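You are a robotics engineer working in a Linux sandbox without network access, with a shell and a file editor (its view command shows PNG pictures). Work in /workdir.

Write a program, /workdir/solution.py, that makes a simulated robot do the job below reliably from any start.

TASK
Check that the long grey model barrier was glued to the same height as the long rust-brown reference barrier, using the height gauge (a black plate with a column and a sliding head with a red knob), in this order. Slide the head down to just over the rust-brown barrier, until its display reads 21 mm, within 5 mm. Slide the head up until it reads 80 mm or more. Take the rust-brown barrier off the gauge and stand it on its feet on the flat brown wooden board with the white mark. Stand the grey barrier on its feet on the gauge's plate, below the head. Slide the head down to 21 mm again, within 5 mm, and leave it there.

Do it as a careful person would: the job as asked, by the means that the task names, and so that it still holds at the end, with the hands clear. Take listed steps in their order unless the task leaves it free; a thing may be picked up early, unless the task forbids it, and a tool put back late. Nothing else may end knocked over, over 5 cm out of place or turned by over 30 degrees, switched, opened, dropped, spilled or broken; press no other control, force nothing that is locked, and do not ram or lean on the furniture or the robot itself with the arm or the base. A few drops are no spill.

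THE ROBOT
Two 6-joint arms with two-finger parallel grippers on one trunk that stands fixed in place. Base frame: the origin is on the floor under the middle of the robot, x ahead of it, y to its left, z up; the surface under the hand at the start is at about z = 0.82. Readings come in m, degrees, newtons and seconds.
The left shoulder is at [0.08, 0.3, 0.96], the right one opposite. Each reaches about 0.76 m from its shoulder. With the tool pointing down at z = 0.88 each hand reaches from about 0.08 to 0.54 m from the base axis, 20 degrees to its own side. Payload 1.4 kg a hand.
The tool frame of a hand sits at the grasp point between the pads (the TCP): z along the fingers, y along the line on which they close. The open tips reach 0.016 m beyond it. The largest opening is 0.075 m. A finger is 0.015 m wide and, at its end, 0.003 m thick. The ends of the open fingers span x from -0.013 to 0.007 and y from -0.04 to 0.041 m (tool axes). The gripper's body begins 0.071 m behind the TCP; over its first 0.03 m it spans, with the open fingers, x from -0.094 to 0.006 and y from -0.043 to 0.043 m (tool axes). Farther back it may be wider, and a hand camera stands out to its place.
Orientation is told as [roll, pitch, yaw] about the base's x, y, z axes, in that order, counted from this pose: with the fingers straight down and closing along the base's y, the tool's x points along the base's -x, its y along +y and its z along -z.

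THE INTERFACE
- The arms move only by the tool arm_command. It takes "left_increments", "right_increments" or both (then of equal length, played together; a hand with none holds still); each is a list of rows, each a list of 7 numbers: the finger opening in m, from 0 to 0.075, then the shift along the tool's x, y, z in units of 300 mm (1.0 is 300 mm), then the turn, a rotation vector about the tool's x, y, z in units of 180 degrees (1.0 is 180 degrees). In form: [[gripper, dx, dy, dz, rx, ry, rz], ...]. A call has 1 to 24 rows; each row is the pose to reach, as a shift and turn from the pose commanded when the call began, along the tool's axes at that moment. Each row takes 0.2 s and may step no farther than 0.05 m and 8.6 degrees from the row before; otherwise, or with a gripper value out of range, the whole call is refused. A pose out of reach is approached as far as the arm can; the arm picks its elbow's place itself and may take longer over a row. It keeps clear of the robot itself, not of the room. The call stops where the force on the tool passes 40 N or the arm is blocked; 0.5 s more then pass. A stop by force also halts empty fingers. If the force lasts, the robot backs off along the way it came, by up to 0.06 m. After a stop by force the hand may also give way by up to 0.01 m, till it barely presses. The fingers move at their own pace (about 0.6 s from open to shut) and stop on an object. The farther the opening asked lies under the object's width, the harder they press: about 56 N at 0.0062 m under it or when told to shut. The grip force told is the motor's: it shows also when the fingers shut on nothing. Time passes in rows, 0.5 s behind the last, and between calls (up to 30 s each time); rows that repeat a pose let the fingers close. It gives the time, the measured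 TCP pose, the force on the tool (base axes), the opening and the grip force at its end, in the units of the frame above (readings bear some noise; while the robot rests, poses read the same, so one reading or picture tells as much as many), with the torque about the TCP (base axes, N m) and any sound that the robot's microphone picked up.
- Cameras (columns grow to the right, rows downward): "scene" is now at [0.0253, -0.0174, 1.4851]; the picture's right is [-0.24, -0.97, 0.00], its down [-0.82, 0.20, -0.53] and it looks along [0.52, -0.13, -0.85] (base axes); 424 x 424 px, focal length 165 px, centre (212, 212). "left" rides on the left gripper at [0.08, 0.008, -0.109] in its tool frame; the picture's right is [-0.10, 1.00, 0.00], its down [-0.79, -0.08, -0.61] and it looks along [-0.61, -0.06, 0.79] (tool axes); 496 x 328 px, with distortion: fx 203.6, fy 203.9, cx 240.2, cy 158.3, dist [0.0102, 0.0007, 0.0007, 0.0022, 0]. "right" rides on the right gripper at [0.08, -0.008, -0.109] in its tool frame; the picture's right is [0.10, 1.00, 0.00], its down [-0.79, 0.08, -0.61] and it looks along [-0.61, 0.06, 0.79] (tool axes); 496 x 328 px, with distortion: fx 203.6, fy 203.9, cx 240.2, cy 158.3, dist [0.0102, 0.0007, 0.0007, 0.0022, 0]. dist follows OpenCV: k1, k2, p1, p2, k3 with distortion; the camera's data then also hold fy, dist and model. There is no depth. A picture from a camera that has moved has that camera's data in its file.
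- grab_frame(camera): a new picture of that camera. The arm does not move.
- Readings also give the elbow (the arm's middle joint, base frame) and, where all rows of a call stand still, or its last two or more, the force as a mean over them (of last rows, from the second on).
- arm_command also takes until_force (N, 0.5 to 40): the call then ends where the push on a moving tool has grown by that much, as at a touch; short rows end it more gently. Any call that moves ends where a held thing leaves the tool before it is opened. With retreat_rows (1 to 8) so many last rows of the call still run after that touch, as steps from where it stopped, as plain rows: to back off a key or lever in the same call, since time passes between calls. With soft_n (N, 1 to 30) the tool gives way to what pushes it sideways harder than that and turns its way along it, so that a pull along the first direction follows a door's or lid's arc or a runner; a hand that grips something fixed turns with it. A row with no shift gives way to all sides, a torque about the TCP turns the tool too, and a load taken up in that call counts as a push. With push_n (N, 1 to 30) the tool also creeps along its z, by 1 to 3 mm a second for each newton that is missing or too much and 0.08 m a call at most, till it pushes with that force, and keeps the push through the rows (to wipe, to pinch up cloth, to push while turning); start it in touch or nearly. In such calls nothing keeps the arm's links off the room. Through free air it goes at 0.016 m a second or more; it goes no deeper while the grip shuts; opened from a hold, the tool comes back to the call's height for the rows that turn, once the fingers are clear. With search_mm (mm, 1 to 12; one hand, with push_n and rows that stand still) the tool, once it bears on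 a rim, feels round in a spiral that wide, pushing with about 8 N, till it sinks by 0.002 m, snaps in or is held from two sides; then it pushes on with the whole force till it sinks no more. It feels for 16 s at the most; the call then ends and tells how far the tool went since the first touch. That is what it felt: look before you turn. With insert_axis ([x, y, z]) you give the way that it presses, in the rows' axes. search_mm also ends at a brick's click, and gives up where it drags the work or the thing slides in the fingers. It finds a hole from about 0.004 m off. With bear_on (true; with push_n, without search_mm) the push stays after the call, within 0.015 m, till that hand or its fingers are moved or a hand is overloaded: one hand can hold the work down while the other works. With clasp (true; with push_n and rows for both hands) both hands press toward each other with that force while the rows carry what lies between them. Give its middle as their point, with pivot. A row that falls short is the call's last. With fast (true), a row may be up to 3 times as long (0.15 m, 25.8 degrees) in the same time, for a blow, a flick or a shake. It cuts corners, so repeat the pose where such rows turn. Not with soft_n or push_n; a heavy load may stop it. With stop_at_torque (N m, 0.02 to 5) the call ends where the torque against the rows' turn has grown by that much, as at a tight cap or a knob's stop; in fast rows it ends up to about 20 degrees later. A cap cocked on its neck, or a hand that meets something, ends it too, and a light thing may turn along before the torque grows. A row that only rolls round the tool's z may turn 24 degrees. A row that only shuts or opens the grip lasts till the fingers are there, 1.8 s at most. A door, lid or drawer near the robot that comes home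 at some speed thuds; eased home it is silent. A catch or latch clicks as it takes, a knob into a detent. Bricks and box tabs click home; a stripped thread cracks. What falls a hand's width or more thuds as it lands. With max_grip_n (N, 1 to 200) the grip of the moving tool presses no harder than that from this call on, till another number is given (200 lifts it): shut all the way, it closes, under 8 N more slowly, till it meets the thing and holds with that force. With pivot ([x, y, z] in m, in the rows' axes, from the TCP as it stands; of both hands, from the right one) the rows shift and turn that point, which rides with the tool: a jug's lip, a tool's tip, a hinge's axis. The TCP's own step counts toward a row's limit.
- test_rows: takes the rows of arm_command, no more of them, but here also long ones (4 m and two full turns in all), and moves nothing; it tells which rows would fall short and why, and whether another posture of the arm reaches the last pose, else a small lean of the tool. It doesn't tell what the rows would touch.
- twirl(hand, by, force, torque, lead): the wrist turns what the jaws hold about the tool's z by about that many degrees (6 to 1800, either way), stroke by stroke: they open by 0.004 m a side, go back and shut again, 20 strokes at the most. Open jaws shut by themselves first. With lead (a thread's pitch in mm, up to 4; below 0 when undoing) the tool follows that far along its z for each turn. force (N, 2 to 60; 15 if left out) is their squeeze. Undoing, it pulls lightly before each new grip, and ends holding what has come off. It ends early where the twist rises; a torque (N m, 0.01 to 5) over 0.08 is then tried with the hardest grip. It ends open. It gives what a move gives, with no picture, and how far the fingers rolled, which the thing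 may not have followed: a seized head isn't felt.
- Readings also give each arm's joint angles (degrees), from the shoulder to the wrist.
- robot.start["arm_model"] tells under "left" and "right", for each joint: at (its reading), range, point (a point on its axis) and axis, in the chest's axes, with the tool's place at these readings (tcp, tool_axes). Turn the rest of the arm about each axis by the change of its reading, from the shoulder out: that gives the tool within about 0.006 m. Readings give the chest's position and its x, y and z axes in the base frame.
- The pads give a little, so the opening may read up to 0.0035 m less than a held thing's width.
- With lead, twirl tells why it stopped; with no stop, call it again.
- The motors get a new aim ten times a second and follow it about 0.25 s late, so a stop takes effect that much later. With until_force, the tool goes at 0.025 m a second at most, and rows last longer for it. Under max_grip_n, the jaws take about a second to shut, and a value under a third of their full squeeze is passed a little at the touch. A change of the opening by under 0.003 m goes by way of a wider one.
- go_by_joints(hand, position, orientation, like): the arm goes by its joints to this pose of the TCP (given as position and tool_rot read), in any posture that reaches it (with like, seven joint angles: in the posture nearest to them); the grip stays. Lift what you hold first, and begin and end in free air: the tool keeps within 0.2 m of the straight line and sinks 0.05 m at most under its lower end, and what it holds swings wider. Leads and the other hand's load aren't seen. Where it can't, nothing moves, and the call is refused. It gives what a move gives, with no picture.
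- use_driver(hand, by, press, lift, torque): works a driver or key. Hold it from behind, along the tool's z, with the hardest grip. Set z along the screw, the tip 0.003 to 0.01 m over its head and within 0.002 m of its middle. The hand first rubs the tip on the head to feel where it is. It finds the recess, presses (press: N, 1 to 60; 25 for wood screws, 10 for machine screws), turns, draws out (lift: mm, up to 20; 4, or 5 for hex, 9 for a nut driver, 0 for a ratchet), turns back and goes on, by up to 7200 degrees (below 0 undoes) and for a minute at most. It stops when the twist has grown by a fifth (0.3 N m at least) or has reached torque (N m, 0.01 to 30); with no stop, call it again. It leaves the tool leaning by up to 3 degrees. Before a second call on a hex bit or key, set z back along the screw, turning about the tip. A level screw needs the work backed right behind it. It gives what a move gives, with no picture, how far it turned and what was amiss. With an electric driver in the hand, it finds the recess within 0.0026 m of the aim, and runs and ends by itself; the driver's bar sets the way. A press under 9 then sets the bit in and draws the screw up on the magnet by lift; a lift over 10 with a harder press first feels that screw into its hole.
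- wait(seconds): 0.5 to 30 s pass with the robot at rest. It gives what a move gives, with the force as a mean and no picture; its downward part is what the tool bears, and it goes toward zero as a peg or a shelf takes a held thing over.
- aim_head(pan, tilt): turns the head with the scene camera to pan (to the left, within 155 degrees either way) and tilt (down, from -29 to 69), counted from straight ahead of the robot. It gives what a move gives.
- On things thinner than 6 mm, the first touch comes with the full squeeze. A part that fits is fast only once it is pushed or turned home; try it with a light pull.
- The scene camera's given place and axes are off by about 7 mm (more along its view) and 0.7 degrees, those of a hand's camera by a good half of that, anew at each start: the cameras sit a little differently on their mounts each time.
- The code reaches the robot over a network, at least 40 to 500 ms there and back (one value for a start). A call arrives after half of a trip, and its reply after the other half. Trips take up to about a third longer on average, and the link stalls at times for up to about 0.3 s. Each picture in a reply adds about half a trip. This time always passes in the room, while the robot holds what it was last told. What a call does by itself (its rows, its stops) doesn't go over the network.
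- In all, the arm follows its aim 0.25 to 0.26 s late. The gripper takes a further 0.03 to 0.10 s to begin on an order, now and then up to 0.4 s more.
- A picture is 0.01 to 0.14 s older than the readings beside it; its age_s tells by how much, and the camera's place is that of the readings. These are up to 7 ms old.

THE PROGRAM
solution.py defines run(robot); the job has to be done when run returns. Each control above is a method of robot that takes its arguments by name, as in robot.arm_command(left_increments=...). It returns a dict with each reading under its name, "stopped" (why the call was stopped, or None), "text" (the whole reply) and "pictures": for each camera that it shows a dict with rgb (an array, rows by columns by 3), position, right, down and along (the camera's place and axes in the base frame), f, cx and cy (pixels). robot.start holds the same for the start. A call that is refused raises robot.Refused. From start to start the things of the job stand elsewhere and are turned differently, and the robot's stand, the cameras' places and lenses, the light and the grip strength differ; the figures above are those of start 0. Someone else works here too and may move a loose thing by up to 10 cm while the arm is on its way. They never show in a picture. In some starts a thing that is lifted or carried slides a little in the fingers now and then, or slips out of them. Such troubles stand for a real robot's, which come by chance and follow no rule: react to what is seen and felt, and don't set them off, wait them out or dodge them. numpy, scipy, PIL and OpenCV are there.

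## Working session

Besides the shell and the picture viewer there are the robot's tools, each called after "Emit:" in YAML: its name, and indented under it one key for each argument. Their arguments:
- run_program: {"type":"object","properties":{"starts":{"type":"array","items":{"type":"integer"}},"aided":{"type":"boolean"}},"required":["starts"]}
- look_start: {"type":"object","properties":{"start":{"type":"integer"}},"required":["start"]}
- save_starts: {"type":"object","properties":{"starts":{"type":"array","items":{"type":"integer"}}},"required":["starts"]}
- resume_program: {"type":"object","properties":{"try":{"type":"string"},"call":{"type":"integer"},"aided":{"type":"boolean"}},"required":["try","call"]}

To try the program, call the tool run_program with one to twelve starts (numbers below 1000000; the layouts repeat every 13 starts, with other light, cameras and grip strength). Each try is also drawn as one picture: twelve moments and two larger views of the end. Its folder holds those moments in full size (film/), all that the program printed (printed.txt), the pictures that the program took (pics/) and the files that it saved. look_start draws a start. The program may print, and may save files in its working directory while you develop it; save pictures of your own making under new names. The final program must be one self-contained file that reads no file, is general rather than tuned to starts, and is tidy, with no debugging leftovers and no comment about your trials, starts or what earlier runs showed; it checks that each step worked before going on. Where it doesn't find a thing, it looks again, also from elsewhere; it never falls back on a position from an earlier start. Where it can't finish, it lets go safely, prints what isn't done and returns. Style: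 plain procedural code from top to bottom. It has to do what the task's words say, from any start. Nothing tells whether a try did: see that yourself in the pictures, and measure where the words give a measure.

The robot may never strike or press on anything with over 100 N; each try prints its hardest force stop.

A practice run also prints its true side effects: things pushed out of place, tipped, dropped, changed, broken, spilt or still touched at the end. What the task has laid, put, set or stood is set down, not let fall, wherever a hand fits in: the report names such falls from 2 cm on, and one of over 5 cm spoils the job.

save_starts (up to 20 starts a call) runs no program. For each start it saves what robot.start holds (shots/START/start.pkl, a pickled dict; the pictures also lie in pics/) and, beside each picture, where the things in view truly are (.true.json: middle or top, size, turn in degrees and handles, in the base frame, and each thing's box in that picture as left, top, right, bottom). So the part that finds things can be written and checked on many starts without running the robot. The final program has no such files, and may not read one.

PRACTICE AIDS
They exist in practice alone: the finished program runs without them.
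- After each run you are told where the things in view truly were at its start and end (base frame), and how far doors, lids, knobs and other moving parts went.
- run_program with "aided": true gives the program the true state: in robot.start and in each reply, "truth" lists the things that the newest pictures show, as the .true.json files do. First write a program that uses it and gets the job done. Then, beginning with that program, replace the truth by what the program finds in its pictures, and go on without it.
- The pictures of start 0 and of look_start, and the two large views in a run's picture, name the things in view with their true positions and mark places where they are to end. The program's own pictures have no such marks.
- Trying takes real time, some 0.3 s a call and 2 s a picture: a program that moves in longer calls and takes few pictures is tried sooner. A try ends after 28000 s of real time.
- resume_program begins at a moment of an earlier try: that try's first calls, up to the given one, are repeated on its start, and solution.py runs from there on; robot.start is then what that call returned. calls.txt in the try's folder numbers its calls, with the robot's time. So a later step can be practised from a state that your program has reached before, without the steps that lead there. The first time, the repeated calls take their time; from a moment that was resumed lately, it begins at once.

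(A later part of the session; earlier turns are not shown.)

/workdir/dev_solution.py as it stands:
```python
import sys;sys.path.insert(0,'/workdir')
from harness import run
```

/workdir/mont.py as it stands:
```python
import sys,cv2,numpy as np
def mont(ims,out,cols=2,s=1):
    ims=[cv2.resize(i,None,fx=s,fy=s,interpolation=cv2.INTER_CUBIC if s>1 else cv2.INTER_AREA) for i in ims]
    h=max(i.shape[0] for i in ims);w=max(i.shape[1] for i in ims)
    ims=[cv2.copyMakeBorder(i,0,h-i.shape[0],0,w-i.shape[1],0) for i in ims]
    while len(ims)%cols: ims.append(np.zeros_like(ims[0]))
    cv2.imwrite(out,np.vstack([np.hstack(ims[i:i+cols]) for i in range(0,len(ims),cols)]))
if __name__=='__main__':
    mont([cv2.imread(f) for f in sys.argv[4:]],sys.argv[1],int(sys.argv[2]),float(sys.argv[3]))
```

Emit:
run_program:
  starts: [104,105,106,107,108,109,110,111,112,113,114,115]

```text
start 104: the program ran to its end; ended at 275 s after 184 calls; force stops 0; side effects: none; picture: runs/014_start104/film.png
truly, at the start (base frame, m): height gauge head middle [0.657, -0.074, 0.943], slid to 0.0588 (shut 0.0, open 0.095); rusty model barrier middle [0.612, -0.05, 0.854], turned -90.0 degrees; diorama base board middle [0.445, -0.031, 0.824], turned 78.0 degrees; grey model barrier middle [0.545, -0.025, 0.829], turned -91.0 degrees; height gauge plate top [0.612, -0.07, 0.845], turned -90.0 degrees; ruler middle [0.68, 0.43, 0.821], turned -90.0 degrees; height gauge middle [0.63, -0.07, 0.915], turned -90.0 degrees; sanding block middle [0.73, 0.21, 0.835], turned 0.0 degrees; top drawer middle [0.568, 0.39, 0.537], slid to 0.0 (shut 0.0, open 0.315); glued barrier rail middle [0.79, -0.391, 0.836], turned -106.0 degrees; glued barrier post middle [0.816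, -0.324, 0.832], turned -106.0 degrees; cutting mat middle [0.815, -0.45, 0.821], turned -90.0 degrees
truly, at the end (base frame, m): height gauge head middle [0.657, -0.074, 0.905], slid to 0.0204 (shut 0.0, open 0.095); rusty model barrier middle [0.447, -0.021, 0.838], turned -102.0 degrees; diorama base board middle [0.445, -0.031, 0.824], turned 78.0 degrees; grey model barrier middle [0.619, -0.069, 0.854], turned -93.0 degrees; height gauge plate top [0.612, -0.07, 0.845], turned -90.0 degrees; sanding block middle [0.73, 0.21, 0.835], turned 0.0 degrees; height gauge middle [0.63, -0.07, 0.915], turned -90.0 degrees; glued barrier rail middle [0.79, -0.391, 0.836], turned -106.0 degrees; ruler middle [0.68, 0.43, 0.821], turned -90.0 degrees; glued barrier post middle [0.816, -0.324, 0.832], turned -106.0 degrees; cutting mat middle [0.815, -0.45, 0.821], turned -90.0 degrees
truly, parts that move: height gauge head slides from 0 (shut) to 95 (open) mm: 58.8 at the start, 20.4 to 90.1 on the way, 20.4 at the end; top drawer slides from 0 (shut) to 315 (open) mm: 0 at the start, 0 to 0 on the way, 0 at the end
Done: the head is at 20 mm over the grey barrier.

start 105: the program ran to its end; ended at 294 s after 178 calls; force stops 0; side effects: none; picture: runs/014_start105/film.png
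truly, at the start (base frame, m): height gauge head middle [0.557, -0.024, 0.943], slid to 0.0588 (shut 0.0, open 0.095); rusty model barrier middle [0.512, 0.0, 0.854], turned -90.0 degrees; diorama base board middle [0.358, -0.07, 0.824], turned 79.0 degrees; grey model barrier middle [0.445, 0.025, 0.829], turned -91.0 degrees; height gauge plate top [0.512, -0.02, 0.845], turned -90.0 degrees; sanding block middle [0.63, 0.26, 0.835], turned 0.0 degrees; ruler middle [0.58, 0.48, 0.821], turned -90.0 degrees; glued barrier rail middle [0.69, -0.341, 0.836], turned -106.0 degrees; height gauge middle [0.53, -0.02, 0.915], turned -90.0 degrees; cutting mat middle [0.715, -0.4, 0.821], turned -90.0 degrees; barrier rail middle [0.772, -0.325, 0.825], turned -89.0 degrees; top drawer middle [0.468, 0.44, 0.537], slid to 0.0 (shut 0.0, open 0.315); offcut tin middle [0.79, 0.265, 0.84], turned -90.0 degrees; barrier rail middle [0.804, -0.31, 0.825], turned -91.0 degrees; super glue cap middle [0.7, -0.585, 0.895], turned -105.0 degrees; super glue bottle middle [0.7, -0.585, 0.865], turned -105.0 degrees
truly, at the end (base frame, m): height gauge head middle [0.557, -0.024, 0.906], slid to 0.0218 (shut 0.0, open 0.095); rusty model barrier middle [0.36, -0.069, 0.838], turned -105.0 degrees; diorama base board middle [0.358, -0.07, 0.824], turned 79.0 degrees; grey model barrier middle [0.512, -0.02, 0.854], turned -90.0 degrees; height gauge plate top [0.512, -0.02, 0.845], turned -90.0 degrees; sanding block middle [0.63, 0.26, 0.835], turned 0.0 degrees; height gauge middle [0.53, -0.02, 0.915], turned -90.0 degrees; glued barrier rail middle [0.69, -0.341, 0.836], turned -106.0 degrees; ruler middle [0.58, 0.48, 0.821], turned -90.0 degrees; glued barrier post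 middle [0.716, -0.274, 0.832], turned -106.0 degrees; cutting mat middle [0.715, -0.4, 0.821], turned -90.0 degrees
truly, parts that move: height gauge head slides from 0 (shut) to 95 (open) mm: 58.8 at the start, 21.8 to 87.8 on the way, 21.8 at the end; top drawer slides from 0 (shut) to 315 (open) mm: 0 at the start, 0 to 0 on the way, 0 at the end
Done: the head is at 22 mm over the grey barrier.

start 106: the program ran to its end; ended at 273 s after 179 calls; force stops 0; side effects: none; picture: runs/014_start106/film.png
truly, at the start (base frame, m): height gauge head middle [0.607, -0.024, 0.943], slid to 0.0588 (shut 0.0, open 0.095); rusty model barrier middle [0.562, 0.0, 0.854], turned -90.0 degrees; diorama base board middle [0.418, -0.105, 0.824], turned 82.0 degrees; grey model barrier middle [0.495, 0.025, 0.829], turned -91.0 degrees; height gauge plate top [0.562, -0.02, 0.845], turned -90.0 degrees; sanding block middle [0.68, 0.26, 0.835], turned 0.0 degrees; ruler middle [0.63, 0.48, 0.821], turned -90.0 degrees; height gauge middle [0.58, -0.02, 0.915], turned -90.0 degrees; glued barrier rail middle [0.74, -0.341, 0.836], turned -106.0 degrees; cutting mat middle [0.765, -0.4, 0.821], turned -90.0 degrees; top drawer middle [0.518, 0.44, 0.537], slid to 0.0 (shut 0.0, open 0.315); barrier rail middle [0.822, -0.325, 0.825], turned -89.0 degrees; offcut tin middle [0.84, 0.265, 0.84], turned -90.0 degrees
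truly, at the end (base frame, m): height gauge head middle [0.607, -0.024, 0.905], slid to 0.0209 (shut 0.0, open 0.095); rusty model barrier middle [0.42, -0.108, 0.838], turned -106.0 degrees; diorama base board middle [0.418, -0.105, 0.824], turned 82.0 degrees; grey model barrier middle [0.567, -0.023, 0.854], turned -89.0 degrees; height gauge plate top [0.562, -0.02, 0.845], turned -90.0 degrees; height gauge middle [0.58, -0.02, 0.915], turned -90.0 degrees; sanding block middle [0.68, 0.26, 0.835], turned 0.0 degrees; glued barrier rail middle [0.74, -0.341, 0.836], turned -106.0 degrees; glued barrier post middle [0.766, -0.274, 0.832], turned -106.0 degrees; ruler middle [0.63, 0.48, 0.821], turned -90.0 degrees; cutting mat middle [0.765, -0.4, 0.821], turned -90.0 degrees
truly, parts that move: height gauge head slides from 0 (shut) to 95 (open) mm: 58.8 at the start, 20.9 to 89.2 on the way, 20.9 at the end; top drawer slides from 0 (shut) to 315 (open) mm: 0 at the start, 0 to 0 on the way, 0 at the end
Done: the head is at 21 mm over the grey barrier.

start 107: the program ran to its end; ended at 308 s after 189 calls; force stops 0; side effects: none; picture: runs/014_start107/film.png
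truly, at the start (base frame, m): height gauge head middle [0.607, -0.024, 0.943], slid to 0.0588 (shut 0.0, open 0.095); rusty model barrier middle [0.562, 0.0, 0.854], turned -90.0 degrees; diorama base board middle [0.401, 0.051, 0.824], turned 90.0 degrees; grey model barrier middle [0.495, 0.025, 0.829], turned -91.0 degrees; height gauge plate top [0.562, -0.02, 0.845], turned -90.0 degrees; sanding block middle [0.68, 0.26, 0.835], turned 0.0 degrees; ruler middle [0.63, 0.48, 0.821], turned -90.0 degrees; height gauge middle [0.58, -0.02, 0.915], turned -90.0 degrees; glued barrier rail middle [0.74, -0.341, 0.836], turned -106.0 degrees; cutting mat middle [0.765, -0.4, 0.821], turned -90.0 degrees; top drawer middle [0.518, 0.44, 0.537], slid to 0.0 (shut 0.0, open 0.315); barrier rail middle [0.822, -0.325, 0.825], turned -89.0 degrees; offcut tin middle [0.84, 0.265, 0.84], turned -90.0 degrees
truly, at the end (base frame, m): height gauge head middle [0.607, -0.024, 0.907], slid to 0.0224 (shut 0.0, open 0.095); rusty model barrier middle [0.402, 0.062, 0.838], turned -90.0 degrees; diorama base board middle [0.401, 0.051, 0.824], turned 90.0 degrees; grey model barrier middle [0.565, -0.019, 0.854], turned -90.0 degrees; height gauge plate top [0.562, -0.02, 0.845], turned -90.0 degrees; sanding block middle [0.68, 0.26, 0.835], turned 0.0 degrees; height gauge middle [0.58, -0.02, 0.915], turned -90.0 degrees; glued barrier rail middle [0.74, -0.341, 0.836], turned -106.0 degrees; ruler middle [0.63, 0.48, 0.821], turned -90.0 degrees; glued barrier post middle [0.766, -0.274, 0.832], turned -106.0 degrees; cutting mat middle [0.765, -0.4, 0.821], turned -90.0 degrees
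truly, parts that move: height gauge head slides from 0 (shut) to 95 (open) mm: 58.8 at the start, 22.4 to 89 on the way, 22.4 at the end; top drawer slides from 0 (shut) to 315 (open) mm: 0 at the start, 0 to 0 on the way, 0 at the end
Trying again: something is in the left hand's way.
Done: the head is at 22 mm over the grey barrier.

start 108: the program ran to its end; ended at 319 s after 186 calls; force stops 0; side effects: none; picture: runs/014_start108/film.png
truly, at the start (base frame, m): height gauge head middle [0.607, -0.024, 0.943], slid to 0.0588 (shut 0.0, open 0.095); rusty model barrier middle [0.562, 0.0, 0.854], turned -90.0 degrees; diorama base board middle [0.429, 0.044, 0.824], turned 90.0 degrees; grey model barrier middle [0.495, 0.025, 0.829], turned -91.0 degrees; height gauge plate top [0.562, -0.02, 0.845], turned -90.0 degrees; sanding block middle [0.68, 0.26, 0.835], turned 0.0 degrees; ruler middle [0.63, 0.48, 0.821], turned -90.0 degrees; height gauge middle [0.58, -0.02, 0.915], turned -90.0 degrees; glued barrier rail middle [0.74, -0.341, 0.836], turned -106.0 degrees; cutting mat middle [0.765, -0.4, 0.821], turned -90.0 degrees; top drawer middle [0.518, 0.44, 0.537], slid to 0.0 (shut 0.0, open 0.315); barrier rail middle [0.822, -0.325, 0.825], turned -89.0 degrees; offcut tin middle [0.84, 0.265, 0.84], turned -90.0 degrees
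truly, at the end (base frame, m): height gauge head middle [0.607, -0.024, 0.908], slid to 0.023 (shut 0.0, open 0.095); rusty model barrier middle [0.425, 0.054, 0.838], turned -90.0 degrees; diorama base board middle [0.427, 0.044, 0.824], turned 91.0 degrees; grey model barrier middle [0.564, -0.025, 0.854], turned -91.0 degrees; height gauge plate top [0.562, -0.02, 0.845], turned -90.0 degrees; height gauge middle [0.58, -0.02, 0.915], turned -90.0 degrees; sanding block middle [0.68, 0.26, 0.835], turned 0.0 degrees; glued barrier rail middle [0.74, -0.341, 0.836], turned -106.0 degrees; glued barrier post middle [0.766, -0.274, 0.832], turned -106.0 degrees; ruler middle [0.63, 0.48, 0.821], turned -90.0 degrees; cutting mat middle [0.765, -0.4, 0.821], turned -90.0 degrees
truly, parts that move: height gauge head slides from 0 (shut) to 95 (open) mm: 58.8 at the start, 22.8 to 89.6 on the way, 23 at the end; top drawer slides from 0 (shut) to 315 (open) mm: 0 at the start, 0 to 0 on the way, 0 at the end
Done: the head is at 23 mm over the grey barrier.

start 109: the program ran to its end; ended at 423 s after 240 calls; force stops 0; side effects: none; picture: runs/014_start109/film.png
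truly, at the start (base frame, m): height gauge head middle [0.607, -0.074, 0.943], slid to 0.0588 (shut 0.0, open 0.095); rusty model barrier middle [0.562, -0.05, 0.854], turned -90.0 degrees; diorama base board middle [0.431, -0.035, 0.824], turned -92.0 degrees; grey model barrier middle [0.495, -0.025, 0.829], turned -91.0 degrees; height gauge plate top [0.562, -0.07, 0.845], turned -90.0 degrees; ruler middle [0.63, 0.43, 0.821], turned -90.0 degrees; height gauge middle [0.58, -0.07, 0.915], turned -90.0 degrees; sanding block middle [0.68, 0.21, 0.835], turned 0.0 degrees; glued barrier rail middle [0.74, -0.391, 0.836], turned -106.0 degrees; glued barrier post middle [0.766, -0.324, 0.832], turned -106.0 degrees; top drawer middle [0.518, 0.39, 0.537], slid to 0.0 (shut 0.0, open 0.315); cutting mat middle [0.765, -0.45, 0.821], turned -90.0 degrees; barrier rail middle [0.822, -0.375, 0.825], turned -89.0 degrees
truly, at the end (base frame, m): height gauge head middle [0.607, -0.074, 0.907], slid to 0.0225 (shut 0.0, open 0.095); rusty model barrier middle [0.427, -0.034, 0.838], turned -97.0 degrees; diorama base board middle [0.431, -0.035, 0.824], turned -92.0 degrees; grey model barrier middle [0.562, -0.069, 0.854], turned -90.0 degrees; height gauge plate top [0.562, -0.07, 0.845], turned -90.0 degrees; sanding block middle [0.68, 0.21, 0.835], turned 0.0 degrees; height gauge middle [0.58, -0.07, 0.915], turned -90.0 degrees; glued barrier rail middle [0.74, -0.391, 0.836], turned -106.0 degrees; glued barrier post middle [0.766, -0.324, 0.832], turned -106.0 degrees; ruler middle [0.63, 0.43, 0.821], turned -90.0 degrees; cutting mat middle [0.765, -0.45, 0.821], turned -90.0 degrees
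truly, parts that move: height gauge head slides from 0 (shut) to 95 (open) mm: 58.8 at the start, 22.5 to 88.8 on the way, 22.5 at the end; top drawer slides from 0 (shut) to 315 (open) mm: 0 at the start, 0 to 0 on the way, 0 at the end
Trying again: the rust barrier is not where it was.
Trying again: the rust barrier is not where it was.
Trying again: the rust barrier is not where it was.
Done: the head is at 22 mm over the grey barrier.

start 110: the program ran to its end; ended at 289 s after 173 calls; force stops 0; side effects: none; picture: runs/014_start110/film.png
truly, at the start (base frame, m): height gauge head middle [0.607, -0.074, 0.943], slid to 0.0588 (shut 0.0, open 0.095); rusty model barrier middle [0.562, -0.05, 0.854], turned -90.0 degrees; diorama base board middle [0.397, 0.093, 0.824], turned -84.0 degrees; grey model barrier middle [0.495, -0.025, 0.829], turned -91.0 degrees; height gauge plate top [0.562, -0.07, 0.845], turned -90.0 degrees; ruler middle [0.63, 0.43, 0.821], turned -90.0 degrees; height gauge middle [0.58, -0.07, 0.915], turned -90.0 degrees; sanding block middle [0.68, 0.21, 0.835], turned 0.0 degrees; top drawer middle [0.518, 0.39, 0.537], slid to 0.0 (shut 0.0, open 0.315); cutting mat middle [0.765, -0.45, 0.821], turned -90.0 degrees; barrier rail middle [0.822, -0.375, 0.825], turned -89.0 degrees
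truly, at the end (base frame, m): height gauge head middle [0.607, -0.074, 0.907], slid to 0.0224 (shut 0.0, open 0.095); rusty model barrier middle [0.397, 0.095, 0.838], turned -84.0 degrees; diorama base board middle [0.397, 0.093, 0.824], turned -84.0 degrees; grey model barrier middle [0.565, -0.068, 0.854], turned -90.0 degrees; height gauge plate top [0.562, -0.07, 0.845], turned -90.0 degrees; sanding block middle [0.68, 0.21, 0.835], turned 0.0 degrees; height gauge middle [0.58, -0.07, 0.915], turned -90.0 degrees; glued barrier rail middle [0.74, -0.391, 0.836], turned -106.0 degrees; ruler middle [0.63, 0.43, 0.821], turned -90.0 degrees; glued barrier post middle [0.766, -0.324, 0.832], turned -106.0 degrees; cutting mat middle [0.765, -0.45, 0.821], turned -90.0 degrees
truly, parts that move: height gauge head slides from 0 (shut) to 95 (open) mm: 58.8 at the start, 22.4 to 89.8 on the way, 22.4 at the end; top drawer slides from 0 (shut) to 315 (open) mm: 0 at the start, 0 to 0 on the way, 0 at the end
Done: the head is at 22 mm over the grey barrier.

start 111: the program ran to its end; ended at 289 s after 175 calls; force stops 0; side effects: none; picture: runs/014_start111/film.png
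truly, at the start (base frame, m): height gauge head middle [0.607, -0.024, 0.943], slid to 0.0588 (shut 0.0, open 0.095); rusty model barrier middle [0.562, 0.0, 0.854], turned -90.0 degrees; diorama base board middle [0.398, 0.0, 0.824], turned -77.0 degrees; grey model barrier middle [0.495, 0.025, 0.829], turned -91.0 degrees; height gauge plate top [0.562, -0.02, 0.845], turned -90.0 degrees; sanding block middle [0.68, 0.26, 0.835], turned 0.0 degrees; ruler middle [0.63, 0.48, 0.821], turned -90.0 degrees; height gauge middle [0.58, -0.02, 0.915], turned -90.0 degrees; glued barrier rail middle [0.74, -0.341, 0.836], turned -106.0 degrees; cutting mat middle [0.765, -0.4, 0.821], turned -90.0 degrees; top drawer middle [0.518, 0.44, 0.537], slid to 0.0 (shut 0.0, open 0.315); barrier rail middle [0.822, -0.325, 0.825], turned -89.0 degrees; offcut tin middle [0.84, 0.265, 0.84], turned -90.0 degrees
truly, at the end (base frame, m): height gauge head middle [0.607, -0.024, 0.908], slid to 0.0231 (shut 0.0, open 0.095); rusty model barrier middle [0.396, -0.009, 0.838], turned -97.0 degrees; diorama base board middle [0.398, 0.0, 0.824], turned -77.0 degrees; grey model barrier middle [0.565, -0.021, 0.854], turned -90.0 degrees; height gauge plate top [0.562, -0.02, 0.845], turned -90.0 degrees; sanding block middle [0.68, 0.26, 0.835], turned 0.0 degrees; height gauge middle [0.58, -0.02, 0.915], turned -90.0 degrees; glued barrier rail middle [0.74, -0.341, 0.836], turned -106.0 degrees; glued barrier post middle [0.766, -0.274, 0.832], turned -106.0 degrees; ruler middle [0.63, 0.48, 0.821], turned -90.0 degrees; cutting mat middle [0.765, -0.4, 0.821], turned -90.0 degrees
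truly, parts that move: height gauge head slides from 0 (shut) to 95 (open) mm: 58.8 at the start, 22 to 90.2 on the way, 23.1 at the end; top drawer slides from 0 (shut) to 315 (open) mm: 0 at the start, 0 to 0 on the way, 0 at the end
Done: the head is at 23 mm over the grey barrier.

start 112: the program ran to its end; ended at 317 s after 173 calls; force stops 0; side effects: none; picture: runs/014_start112/film.png
truly, at the start (base frame, m): height gauge head middle [0.607, -0.074, 0.943], slid to 0.0588 (shut 0.0, open 0.095); rusty model barrier middle [0.562, -0.05, 0.854], turned -90.0 degrees; diorama base board middle [0.388, -0.045, 0.824], turned 85.0 degrees; grey model barrier middle [0.495, -0.025, 0.829], turned -91.0 degrees; height gauge plate top [0.562, -0.07, 0.845], turned -90.0 degrees; ruler middle [0.63, 0.43, 0.821], turned -90.0 degrees; height gauge middle [0.58, -0.07, 0.915], turned -90.0 degrees; sanding block middle [0.68, 0.21, 0.835], turned 0.0 degrees; glued barrier rail middle [0.74, -0.391, 0.836], turned -106.0 degrees; top drawer middle [0.518, 0.39, 0.537], slid to 0.0 (shut 0.0, open 0.315); cutting mat middle [0.765, -0.45, 0.821], turned -90.0 degrees; barrier rail middle [0.822, -0.375, 0.825], turned -89.0 degrees
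truly, at the end (base frame, m): height gauge head middle [0.607, -0.075, 0.907], slid to 0.0226 (shut 0.0, open 0.095); rusty model barrier middle [0.391, -0.041, 0.838], turned -99.0 degrees; diorama base board middle [0.388, -0.045, 0.824], turned 85.0 degrees; grey model barrier middle [0.564, -0.068, 0.854], turned -90.0 degrees; height gauge plate top [0.562, -0.07, 0.845], turned -90.0 degrees; sanding block middle [0.68, 0.21, 0.835], turned 0.0 degrees; height gauge middle [0.58, -0.07, 0.915], turned -90.0 degrees; glued barrier rail middle [0.74, -0.391, 0.836], turned -106.0 degrees; ruler middle [0.63, 0.43, 0.821], turned -90.0 degrees; glued barrier post middle [0.766, -0.324, 0.832], turned -106.0 degrees; cutting mat middle [0.765, -0.45, 0.821], turned -90.0 degrees
truly, parts that move: height gauge head slides from 0 (shut) to 95 (open) mm: 58.8 at the start, 22.6 to 89.8 on the way, 22.6 at the end; top drawer slides from 0 (shut) to 315 (open) mm: 0 at the start, 0 to 0 on the way, 0 at the end
Done: the head is at 23 mm over the grey barrier.

start 113: the program ran to its end; ended at 332 s after 176 calls; force stops 0; side effects: none; picture: runs/014_start113/film.png
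truly, at the start (base frame, m): height gauge head middle [0.607, -0.024, 0.943], slid to 0.0588 (shut 0.0, open 0.095); rusty model barrier middle [0.562, 0.0, 0.854], turned -90.0 degrees; diorama base board middle [0.394, 0.027, 0.824], turned -88.0 degrees; grey model barrier middle [0.495, 0.025, 0.829], turned -91.0 degrees; height gauge plate top [0.562, -0.02, 0.845], turned -90.0 degrees; sanding block middle [0.68, 0.26, 0.835], turned 0.0 degrees; ruler middle [0.63, 0.48, 0.821], turned -90.0 degrees; height gauge middle [0.58, -0.02, 0.915], turned -90.0 degrees; glued barrier rail middle [0.74, -0.341, 0.836], turned -106.0 degrees; cutting mat middle [0.765, -0.4, 0.821], turned -90.0 degrees; top drawer middle [0.518, 0.44, 0.537], slid to 0.0 (shut 0.0, open 0.315); barrier rail middle [0.822, -0.325, 0.825], turned -89.0 degrees; offcut tin middle [0.84, 0.265, 0.84], turned -90.0 degrees
truly, at the end (base frame, m): height gauge head middle [0.607, -0.024, 0.908], slid to 0.0233 (shut 0.0, open 0.095); rusty model barrier middle [0.394, 0.031, 0.838], turned -91.0 degrees; diorama base board middle [0.394, 0.027, 0.824], turned -88.0 degrees; grey model barrier middle [0.564, -0.021, 0.854], turned -89.0 degrees; height gauge plate top [0.562, -0.02, 0.845], turned -90.0 degrees; sanding block middle [0.68, 0.26, 0.835], turned 0.0 degrees; height gauge middle [0.58, -0.02, 0.915], turned -90.0 degrees; glued barrier rail middle [0.74, -0.341, 0.836], turned -106.0 degrees; glued barrier post middle [0.766, -0.274, 0.832], turned -106.0 degrees; ruler middle [0.63, 0.48, 0.821], turned -90.0 degrees; cutting mat middle [0.765, -0.4, 0.821], turned -90.0 degrees
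truly, parts that move: height gauge head slides from 0 (shut) to 95 (open) mm: 58.8 at the start, 22.5 to 88.8 on the way, 23.3 at the end; top drawer slides from 0 (shut) to 315 (open) mm: 0 at the start, 0 to 0 on the way, 0 at the end
Done: the head is at 23 mm over the grey barrier.

start 114: the program ran to its end; ended at 292 s after 184 calls; force stops 0; side effects: none; picture: runs/014_start114/film.png
truly, at the start (base frame, m): height gauge head middle [0.607, 0.026, 0.943], slid to 0.0588 (shut 0.0, open 0.095); rusty model barrier middle [0.562, 0.05, 0.854], turned -90.0 degrees; diorama base board middle [0.398, -0.022, 0.824], turned -93.0 degrees; grey model barrier middle [0.495, 0.075, 0.829], turned -91.0 degrees; height gauge plate top [0.562, 0.03, 0.845], turned -90.0 degrees; sanding block middle [0.68, 0.31, 0.835], turned 0.0 degrees; height gauge middle [0.58, 0.03, 0.915], turned -90.0 degrees; ruler middle [0.63, 0.53, 0.821], turned -90.0 degrees; glued barrier rail middle [0.74, -0.291, 0.836], turned -106.0 degrees; cutting mat middle [0.765, -0.35, 0.821], turned -90.0 degrees; glued barrier post middle [0.766, -0.224, 0.832], turned -106.0 degrees; top drawer middle [0.518, 0.49, 0.537], slid to 0.0 (shut 0.0, open 0.315); super glue cap middle [0.75, -0.535, 0.895], turned -105.0 degrees; super glue bottle middle [0.75, -0.535, 0.865], turned -105.0 degrees; pigment dish middle [0.65, -0.64, 0.826], turned -90.0 degrees; barrier rail middle [0.822, -0.275, 0.825], turned -89.0 degrees
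truly, at the end (base frame, m): height gauge head middle [0.607, 0.026, 0.905], slid to 0.0199 (shut 0.0, open 0.095); rusty model barrier middle [0.403, -0.02, 0.838], turned -99.0 degrees; diorama base board middle [0.398, -0.022, 0.824], turned -93.0 degrees; grey model barrier middle [0.567, 0.029, 0.854], turned -90.0 degrees; height gauge plate top [0.562, 0.03, 0.845], turned -90.0 degrees; sanding block middle [0.68, 0.31, 0.835], turned 0.0 degrees; height gauge middle [0.58, 0.03, 0.915], turned -90.0 degrees; glued barrier rail middle [0.74, -0.291, 0.836], turned -106.0 degrees; glued barrier post middle [0.766, -0.224, 0.832], turned -106.0 degrees; ruler middle [0.63, 0.53, 0.821], turned -90.0 degrees; cutting mat middle [0.765, -0.35, 0.821], turned -90.0 degrees
truly, parts that move: height gauge head slides from 0 (shut) to 95 (open) mm: 58.8 at the start, 19.9 to 90.5 on the way, 19.9 at the end; top drawer slides from 0 (shut) to 315 (open) mm: 0 at the start, 0 to 0 on the way, 0 at the end
Done: the head is at 20 mm over the grey barrier.

start 115: the program ran to its end; ended at 290 s after 177 calls; force stops 0; side effects: none; picture: runs/014_start115/film.png
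truly, at the start (base frame, m): height gauge head middle [0.607, -0.024, 0.943], slid to 0.0588 (shut 0.0, open 0.095); rusty model barrier middle [0.562, 0.0, 0.854], turned -90.0 degrees; diorama base board middle [0.412, -0.099, 0.824], turned -103.0 degrees; grey model barrier middle [0.5, 0.025, 0.829], turned -90.0 degrees; height gauge plate top [0.562, -0.02, 0.845], turned -90.0 degrees; sanding block middle [0.68, 0.26, 0.835], turned 0.0 degrees; ruler middle [0.63, 0.48, 0.821], turned -90.0 degrees; height gauge middle [0.58, -0.02, 0.915], turned -90.0 degrees; glued barrier rail middle [0.74, -0.341, 0.836], turned -106.0 degrees; glued barrier post middle [0.766, -0.274, 0.832], turned -106.0 degrees; cutting mat middle [0.765, -0.4, 0.821], turned -90.0 degrees; top drawer middle [0.518, 0.44, 0.537], slid to 0.0 (shut 0.0, open 0.315); barrier rail middle [0.822, -0.325, 0.825], turned -89.0 degrees
truly, at the end (base frame, m): height gauge head middle [0.607, -0.024, 0.907], slid to 0.0223 (shut 0.0, open 0.095); rusty model barrier middle [0.416, -0.094, 0.838], turned -104.0 degrees; diorama base board middle [0.412, -0.099, 0.824], turned -103.0 degrees; grey model barrier middle [0.566, -0.017, 0.854], turned -90.0 degrees; height gauge plate top [0.562, -0.02, 0.845], turned -90.0 degrees; sanding block middle [0.68, 0.26, 0.835], turned 0.0 degrees; height gauge middle [0.58, -0.02, 0.915], turned -90.0 degrees; glued barrier rail middle [0.74, -0.341, 0.836], turned -106.0 degrees; ruler middle [0.63, 0.48, 0.821], turned -90.0 degrees; glued barrier post middle [0.766, -0.274, 0.832], turned -106.0 degrees; cutting mat middle [0.765, -0.4, 0.821], turned -90.0 degrees
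truly, parts that move: height gauge head slides from 0 (shut) to 95 (open) mm: 58.8 at the start, 20.2 to 88.5 on the way, 22.3 at the end; top drawer slides from 0 (shut) to 315 (open) mm: 0 at the start, 0 to 0 on the way, 0 at the end
Done: the head is at 23 mm over the grey barrier.
```

```bash
cd /workdir && ls runs/014_start109 runs/014_start109/film; ls runs/014_start109/pics | sed -n '60,100p' | tr '\n' ' '; sed -n '76,100p' runs/014_start109/calls.txt | cut -c1-150; python -c "
import cv2;print(cv2.imread('runs/014_start109/film.png').shape)"
```

```text
runs/014_start109:
calls.txt
film
film.png
pics
printed.txt
solution.py

runs/014_start109/film:
00_0s.png
01_22s.png
02_49s.png
03_85s.png
04_110s.png
05_134s.png
06_164s.png
07_203s.png
08_243s.png
09_309s.png
10_375s.png
11_423s.png
071_right.png 074_right.json 074_right.png 076_right.json 076_right.png 078_right.json 078_right.png 081_right.json 081_right.png 090_left.json 090_left.png 091_right.json 091_right.png 092_scene.json 092_scene.png 097_left.json 097_left.png 098_right.json 098_right.png 101_left.json 101_left.png 102_right.json 102_right.png 104_left.json 104_left.png 105_right.json 105_right.png 113_left.json 113_left.png 114_right.json 114_right.png 115_scene.json 115_scene.png 120_left.json 120_left.png 121_right.json 121_right.png 124_left.json 124_left.png 125_right.json 125_right.png 76 134.5 s arm_command
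77 137.2 s arm_command
78 139.7 s arm_command
79 139.9 s grab_frame
80 140.3 s grab_frame
81 144.2 s arm_command
82 144.4 s grab_frame
83 144.8 s grab_frame
84 147.3 s arm_command
85 147.6 s grab_frame
86 147.9 s grab_frame
87 150.0 s arm_command
88 152.2 s arm_command
89 154.7 s arm_command
90 160.2 s arm_command
91 163.0 s arm_command
92 163.3 s grab_frame
93 163.6 s grab_frame
94 164.0 s grab_frame
95 172.7 s arm_command
96 175.4 s arm_command
97 178.0 s arm_command
98 178.2 s grab_frame
99 178.5 s grab_frame
100 182.4 s arm_command
(1000, 1280, 3)
```

View /workdir/runs/014_start109/film.png

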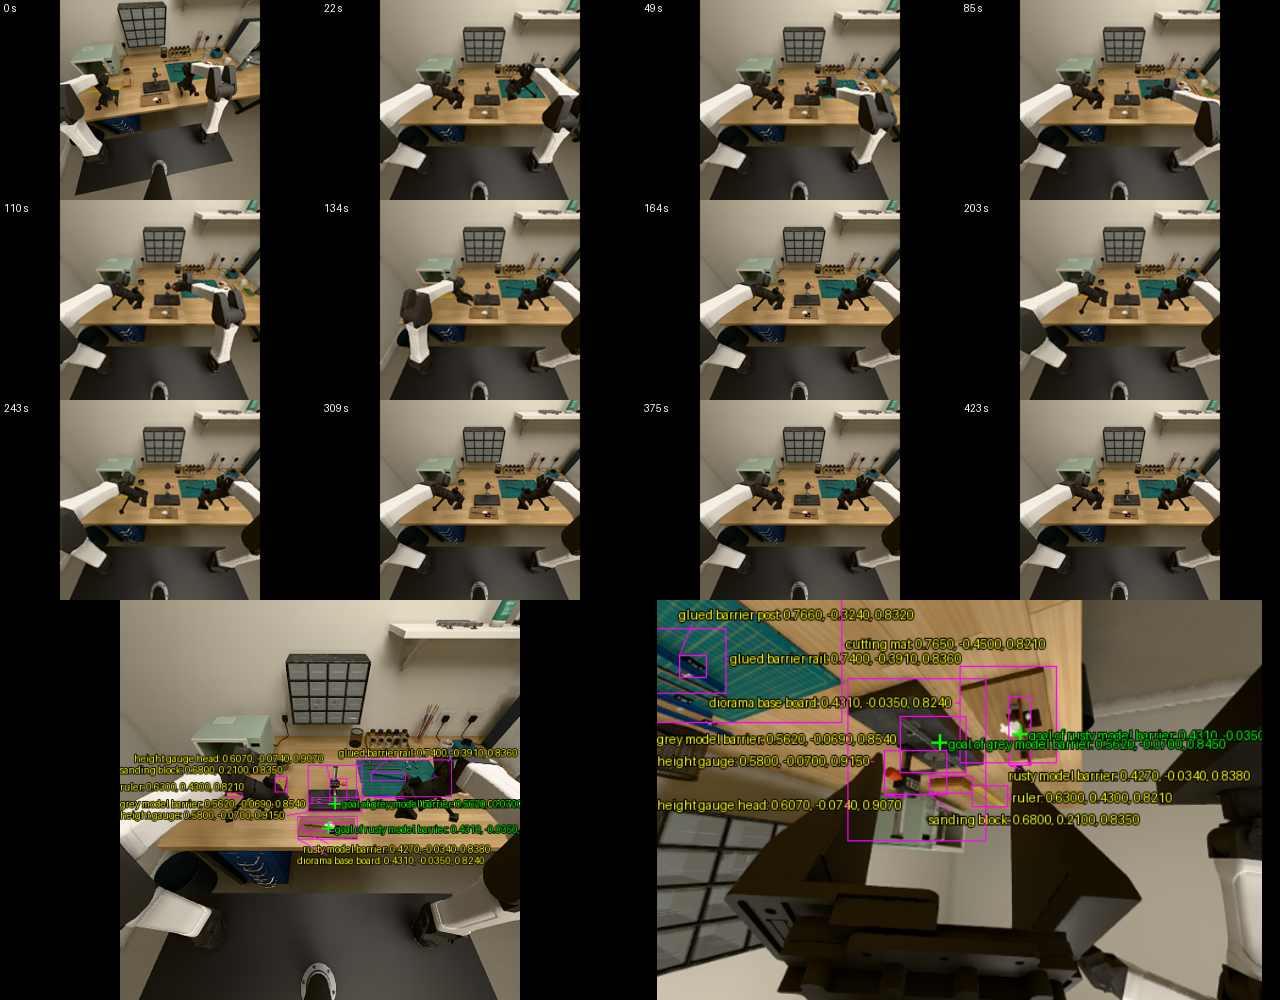

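```bash
cd /workdir && cat > t_end.py <<'E'
import sys,glob,cv2,numpy as np
from mont import mont
ims=[]
for run in sorted(glob.glob('runs/'+sys.argv[1])):
    best=None
    for cam in 'left','right':
        f=sorted(glob.glob(f'{run}/pics/*_{cam}.png'))[-1];im=cv2.imread(f)
        im=(im[15:175,130:330] if cam=='left' else im[15:175,150:350])[::-1,::-1]
        s=cv2.Laplacian(cv2.GaussianBlur(im[...,1].astype(np.float32),(0,0),.8),-1).std()/im.mean()
        if best is None or s>best[0]: best=s,im
    im=cv2.resize(np.uint8(255*(best[1]/255.)**.7),None,fx=2.5,fy=2.5,interpolation=cv2.INTER_CUBIC)
    cv2.putText(im,run.split('start')[1],(5,390),0,.8,(0,0,255),2);ims.append(im)
mont(ims,sys.argv[2],4)
E
python t_end.py '014_*' v/end014.png; cp dev_solution.py solution.py
```

```text
(no output)
```

View /workdir/v/end014.png

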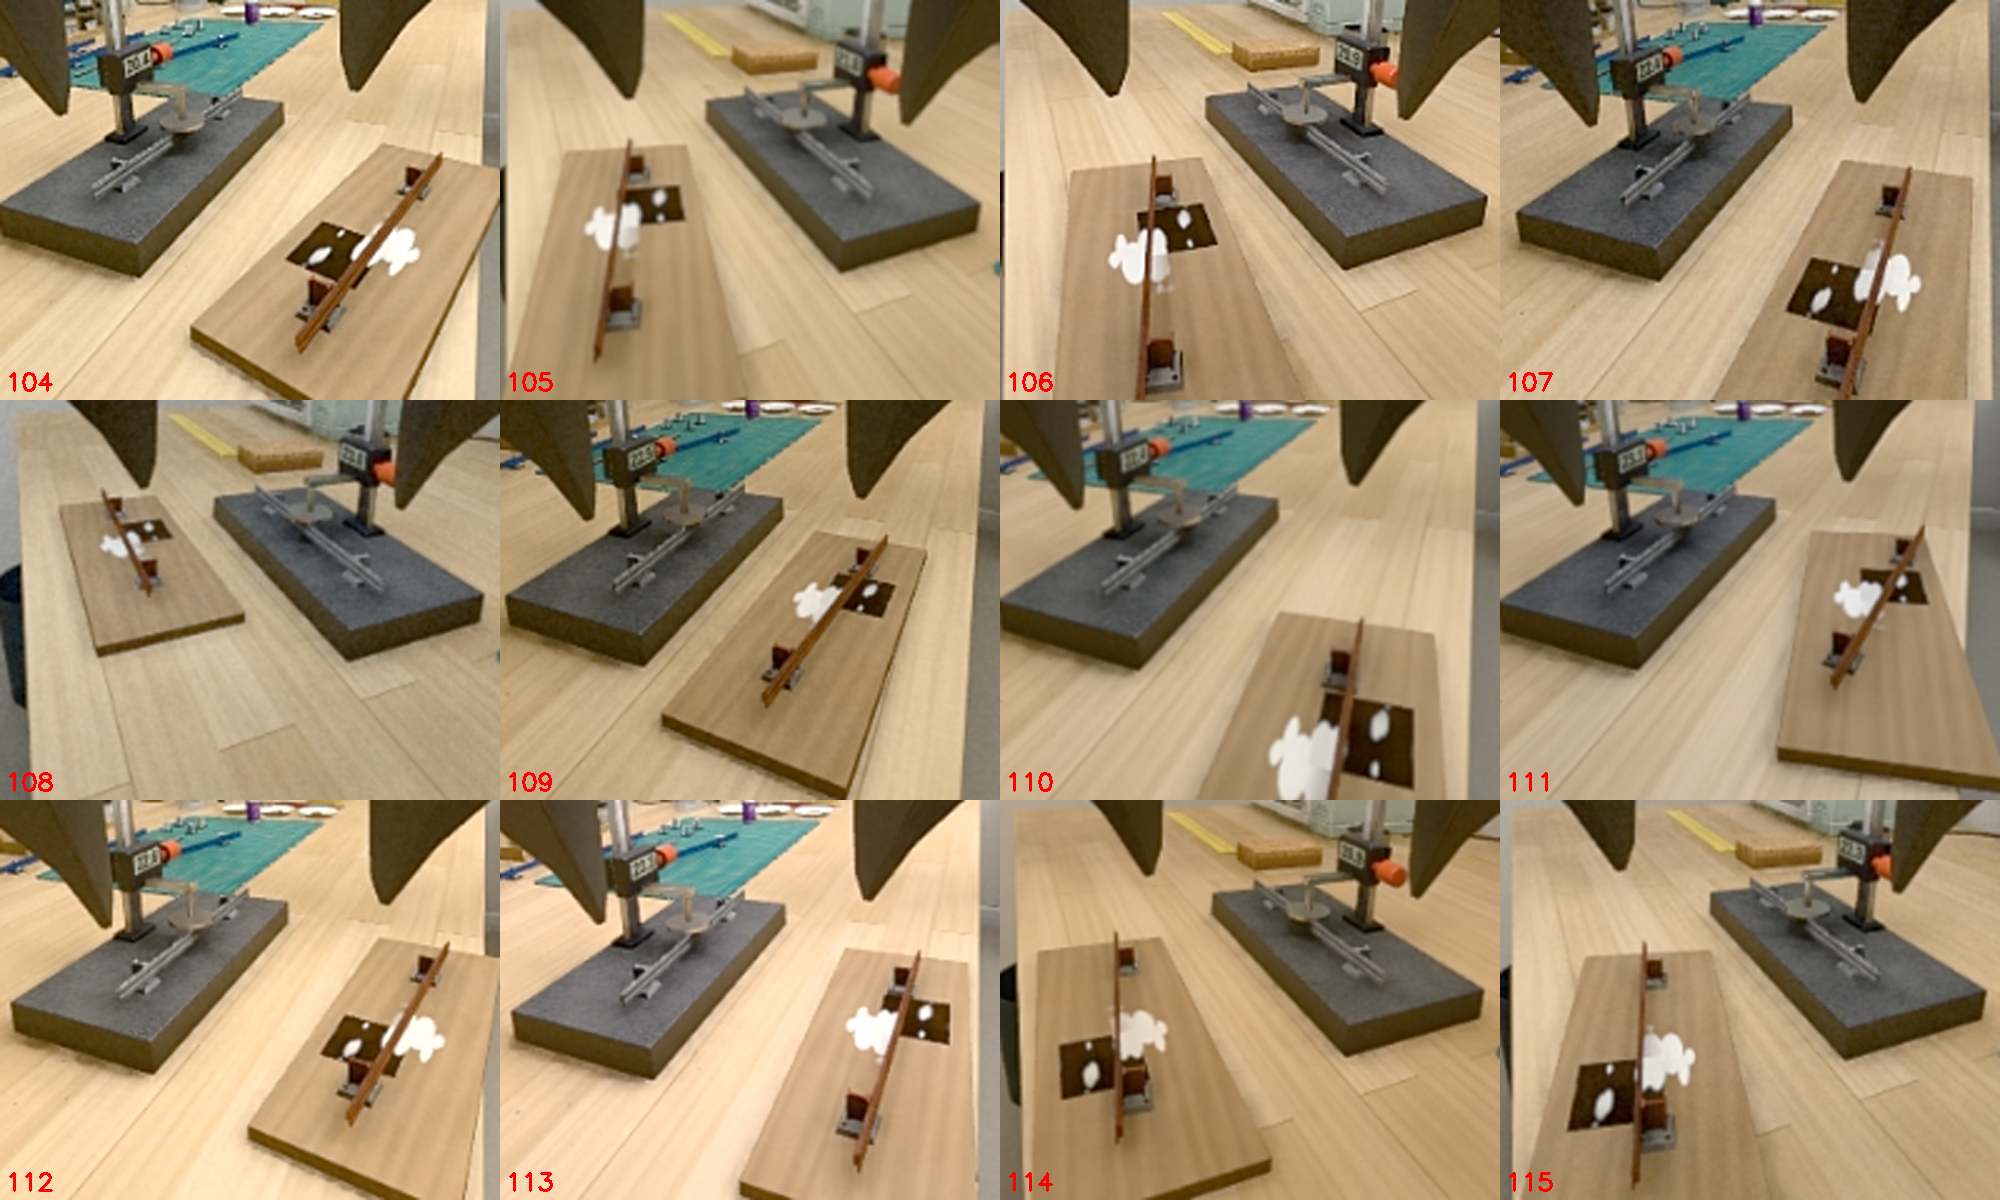

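Emit:
run_program:
  starts: [107,108,109]
  aided: true

```text
start 107: the program ran to its end; ended at 330 s after 203 calls; force stops 0; side effects: none; picture: runs/015_start107/film.png
truly, at the start (base frame, m): height gauge head middle [0.607, -0.024, 0.943], slid to 0.0588 (shut 0.0, open 0.095); rusty model barrier middle [0.562, 0.0, 0.854], turned -90.0 degrees; diorama base board middle [0.401, 0.051, 0.824], turned 90.0 degrees; grey model barrier middle [0.495, 0.025, 0.829], turned -91.0 degrees; height gauge plate top [0.562, -0.02, 0.845], turned -90.0 degrees; sanding block middle [0.68, 0.26, 0.835], turned 0.0 degrees; ruler middle [0.63, 0.48, 0.821], turned -90.0 degrees; height gauge middle [0.58, -0.02, 0.915], turned -90.0 degrees; glued barrier rail middle [0.74, -0.341, 0.836], turned -106.0 degrees; cutting mat middle [0.765, -0.4, 0.821], turned -90.0 degrees; top drawer middle [0.518, 0.44, 0.537], slid to 0.0 (shut 0.0, open 0.315); barrier rail middle [0.822, -0.325, 0.825], turned -89.0 degrees; offcut tin middle [0.84, 0.265, 0.84], turned -90.0 degrees
truly, at the end (base frame, m): height gauge head middle [0.607, -0.024, 0.907], slid to 0.0226 (shut 0.0, open 0.095); rusty model barrier middle [0.403, 0.062, 0.838], turned -90.0 degrees; diorama base board middle [0.401, 0.051, 0.824], turned 90.0 degrees; grey model barrier middle [0.564, -0.018, 0.854], turned -90.0 degrees; height gauge plate top [0.562, -0.02, 0.845], turned -90.0 degrees; sanding block middle [0.68, 0.26, 0.835], turned 0.0 degrees; height gauge middle [0.58, -0.02, 0.915], turned -90.0 degrees; glued barrier rail middle [0.74, -0.341, 0.836], turned -106.0 degrees; ruler middle [0.63, 0.48, 0.821], turned -90.0 degrees; glued barrier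 post middle [0.766, -0.274, 0.832], turned -106.0 degrees; cutting mat middle [0.765, -0.4, 0.821], turned -90.0 degrees
truly, parts that move: height gauge head slides from 0 (shut) to 95 (open) mm: 58.8 at the start, 21.7 to 88.7 on the way, 22.6 at the end; top drawer slides from 0 (shut) to 315 (open) mm: 0 at the start, 0 to 0 on the way, 0 at the end
Trying again: something is in the left hand's way.
Done: the head is at 23 mm over the grey barrier.
END [('rust', 0), ('grey', 0)]

start 108: the program ran to its end; ended at 315 s after 185 calls; force stops 0; side effects: none; picture: runs/015_start108/film.png
truly, at the start (base frame, m): height gauge head middle [0.607, -0.024, 0.943], slid to 0.0588 (shut 0.0, open 0.095); rusty model barrier middle [0.562, 0.0, 0.854], turned -90.0 degrees; diorama base board middle [0.429, 0.044, 0.824], turned 90.0 degrees; grey model barrier middle [0.495, 0.025, 0.829], turned -91.0 degrees; height gauge plate top [0.562, -0.02, 0.845], turned -90.0 degrees; sanding block middle [0.68, 0.26, 0.835], turned 0.0 degrees; ruler middle [0.63, 0.48, 0.821], turned -90.0 degrees; height gauge middle [0.58, -0.02, 0.915], turned -90.0 degrees; glued barrier rail middle [0.74, -0.341, 0.836], turned -106.0 degrees; cutting mat middle [0.765, -0.4, 0.821], turned -90.0 degrees; top drawer middle [0.518, 0.44, 0.537], slid to 0.0 (shut 0.0, open 0.315); barrier rail middle [0.822, -0.325, 0.825], turned -89.0 degrees; offcut tin middle [0.84, 0.265, 0.84], turned -90.0 degrees
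truly, at the end (base frame, m): height gauge head middle [0.607, -0.024, 0.907], slid to 0.0223 (shut 0.0, open 0.095); rusty model barrier middle [0.429, 0.053, 0.838], turned -90.0 degrees; diorama base board middle [0.429, 0.044, 0.824], turned 90.0 degrees; grey model barrier middle [0.562, -0.022, 0.854], turned -91.0 degrees; height gauge plate top [0.562, -0.02, 0.845], turned -90.0 degrees; sanding block middle [0.68, 0.26, 0.835], turned 0.0 degrees; height gauge middle [0.58, -0.02, 0.915], turned -90.0 degrees; glued barrier rail middle [0.74, -0.341, 0.836], turned -106.0 degrees; glued barrier post middle [0.766, -0.274, 0.832], turned -106.0 degrees; ruler middle [0.63, 0.48, 0.821], turned -90.0 degrees; cutting mat middle [0.765, -0.4, 0.821], turned -90.0 degrees
truly, parts that move: height gauge head slides from 0 (shut) to 95 (open) mm: 58.8 at the start, 20 to 89.8 on the way, 22.3 at the end; top drawer slides from 0 (shut) to 315 (open) mm: 0 at the start, 0 to 0 on the way, 0 at the end
Done: the head is at 22 mm over the grey barrier.
END [('rust', 0), ('grey', 0)]

start 109: the program ran to its end; ended at 337 s after 195 calls; force stops 0; side effects: none; picture: runs/015_start109/film.png
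truly, at the start (base frame, m): height gauge head middle [0.607, -0.074, 0.943], slid to 0.0588 (shut 0.0, open 0.095); rusty model barrier middle [0.562, -0.05, 0.854], turned -90.0 degrees; diorama base board middle [0.431, -0.035, 0.824], turned -92.0 degrees; grey model barrier middle [0.495, -0.025, 0.829], turned -91.0 degrees; height gauge plate top [0.562, -0.07, 0.845], turned -90.0 degrees; ruler middle [0.63, 0.43, 0.821], turned -90.0 degrees; height gauge middle [0.58, -0.07, 0.915], turned -90.0 degrees; sanding block middle [0.68, 0.21, 0.835], turned 0.0 degrees; glued barrier rail middle [0.74, -0.391, 0.836], turned -106.0 degrees; glued barrier post middle [0.766, -0.324, 0.832], turned -106.0 degrees; top drawer middle [0.518, 0.39, 0.537], slid to 0.0 (shut 0.0, open 0.315); cutting mat middle [0.765, -0.45, 0.821], turned -90.0 degrees; barrier rail middle [0.822, -0.375, 0.825], turned -89.0 degrees
truly, at the end (base frame, m): height gauge head middle [0.607, -0.074, 0.906], slid to 0.0218 (shut 0.0, open 0.095); rusty model barrier middle [0.431, -0.033, 0.838], turned -98.0 degrees; diorama base board middle [0.431, -0.035, 0.824], turned -92.0 degrees; grey model barrier middle [0.563, -0.073, 0.854], turned -90.0 degrees; height gauge plate top [0.562, -0.07, 0.845], turned -90.0 degrees; sanding block middle [0.68, 0.21, 0.835], turned 0.0 degrees; height gauge middle [0.58, -0.07, 0.915], turned -90.0 degrees; glued barrier rail middle [0.74, -0.391, 0.836], turned -106.0 degrees; ruler middle [0.63, 0.43, 0.821], turned -90.0 degrees; glued barrier post middle [0.766, -0.324, 0.832], turned -106.0 degrees; cutting mat middle [0.765, -0.45, 0.821], turned -90.0 degrees
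truly, parts that move: height gauge head slides from 0 (shut) to 95 (open) mm: 58.8 at the start, 21.8 to 89 on the way, 21.8 at the end; top drawer slides from 0 (shut) to 315 (open) mm: 0 at the start, 0 to 0 on the way, 0 at the end
Trying again: the rust barrier is not where it was.
Done: the head is at 22 mm over the grey barrier.
END [('rust', 0), ('grey', 0)]
```

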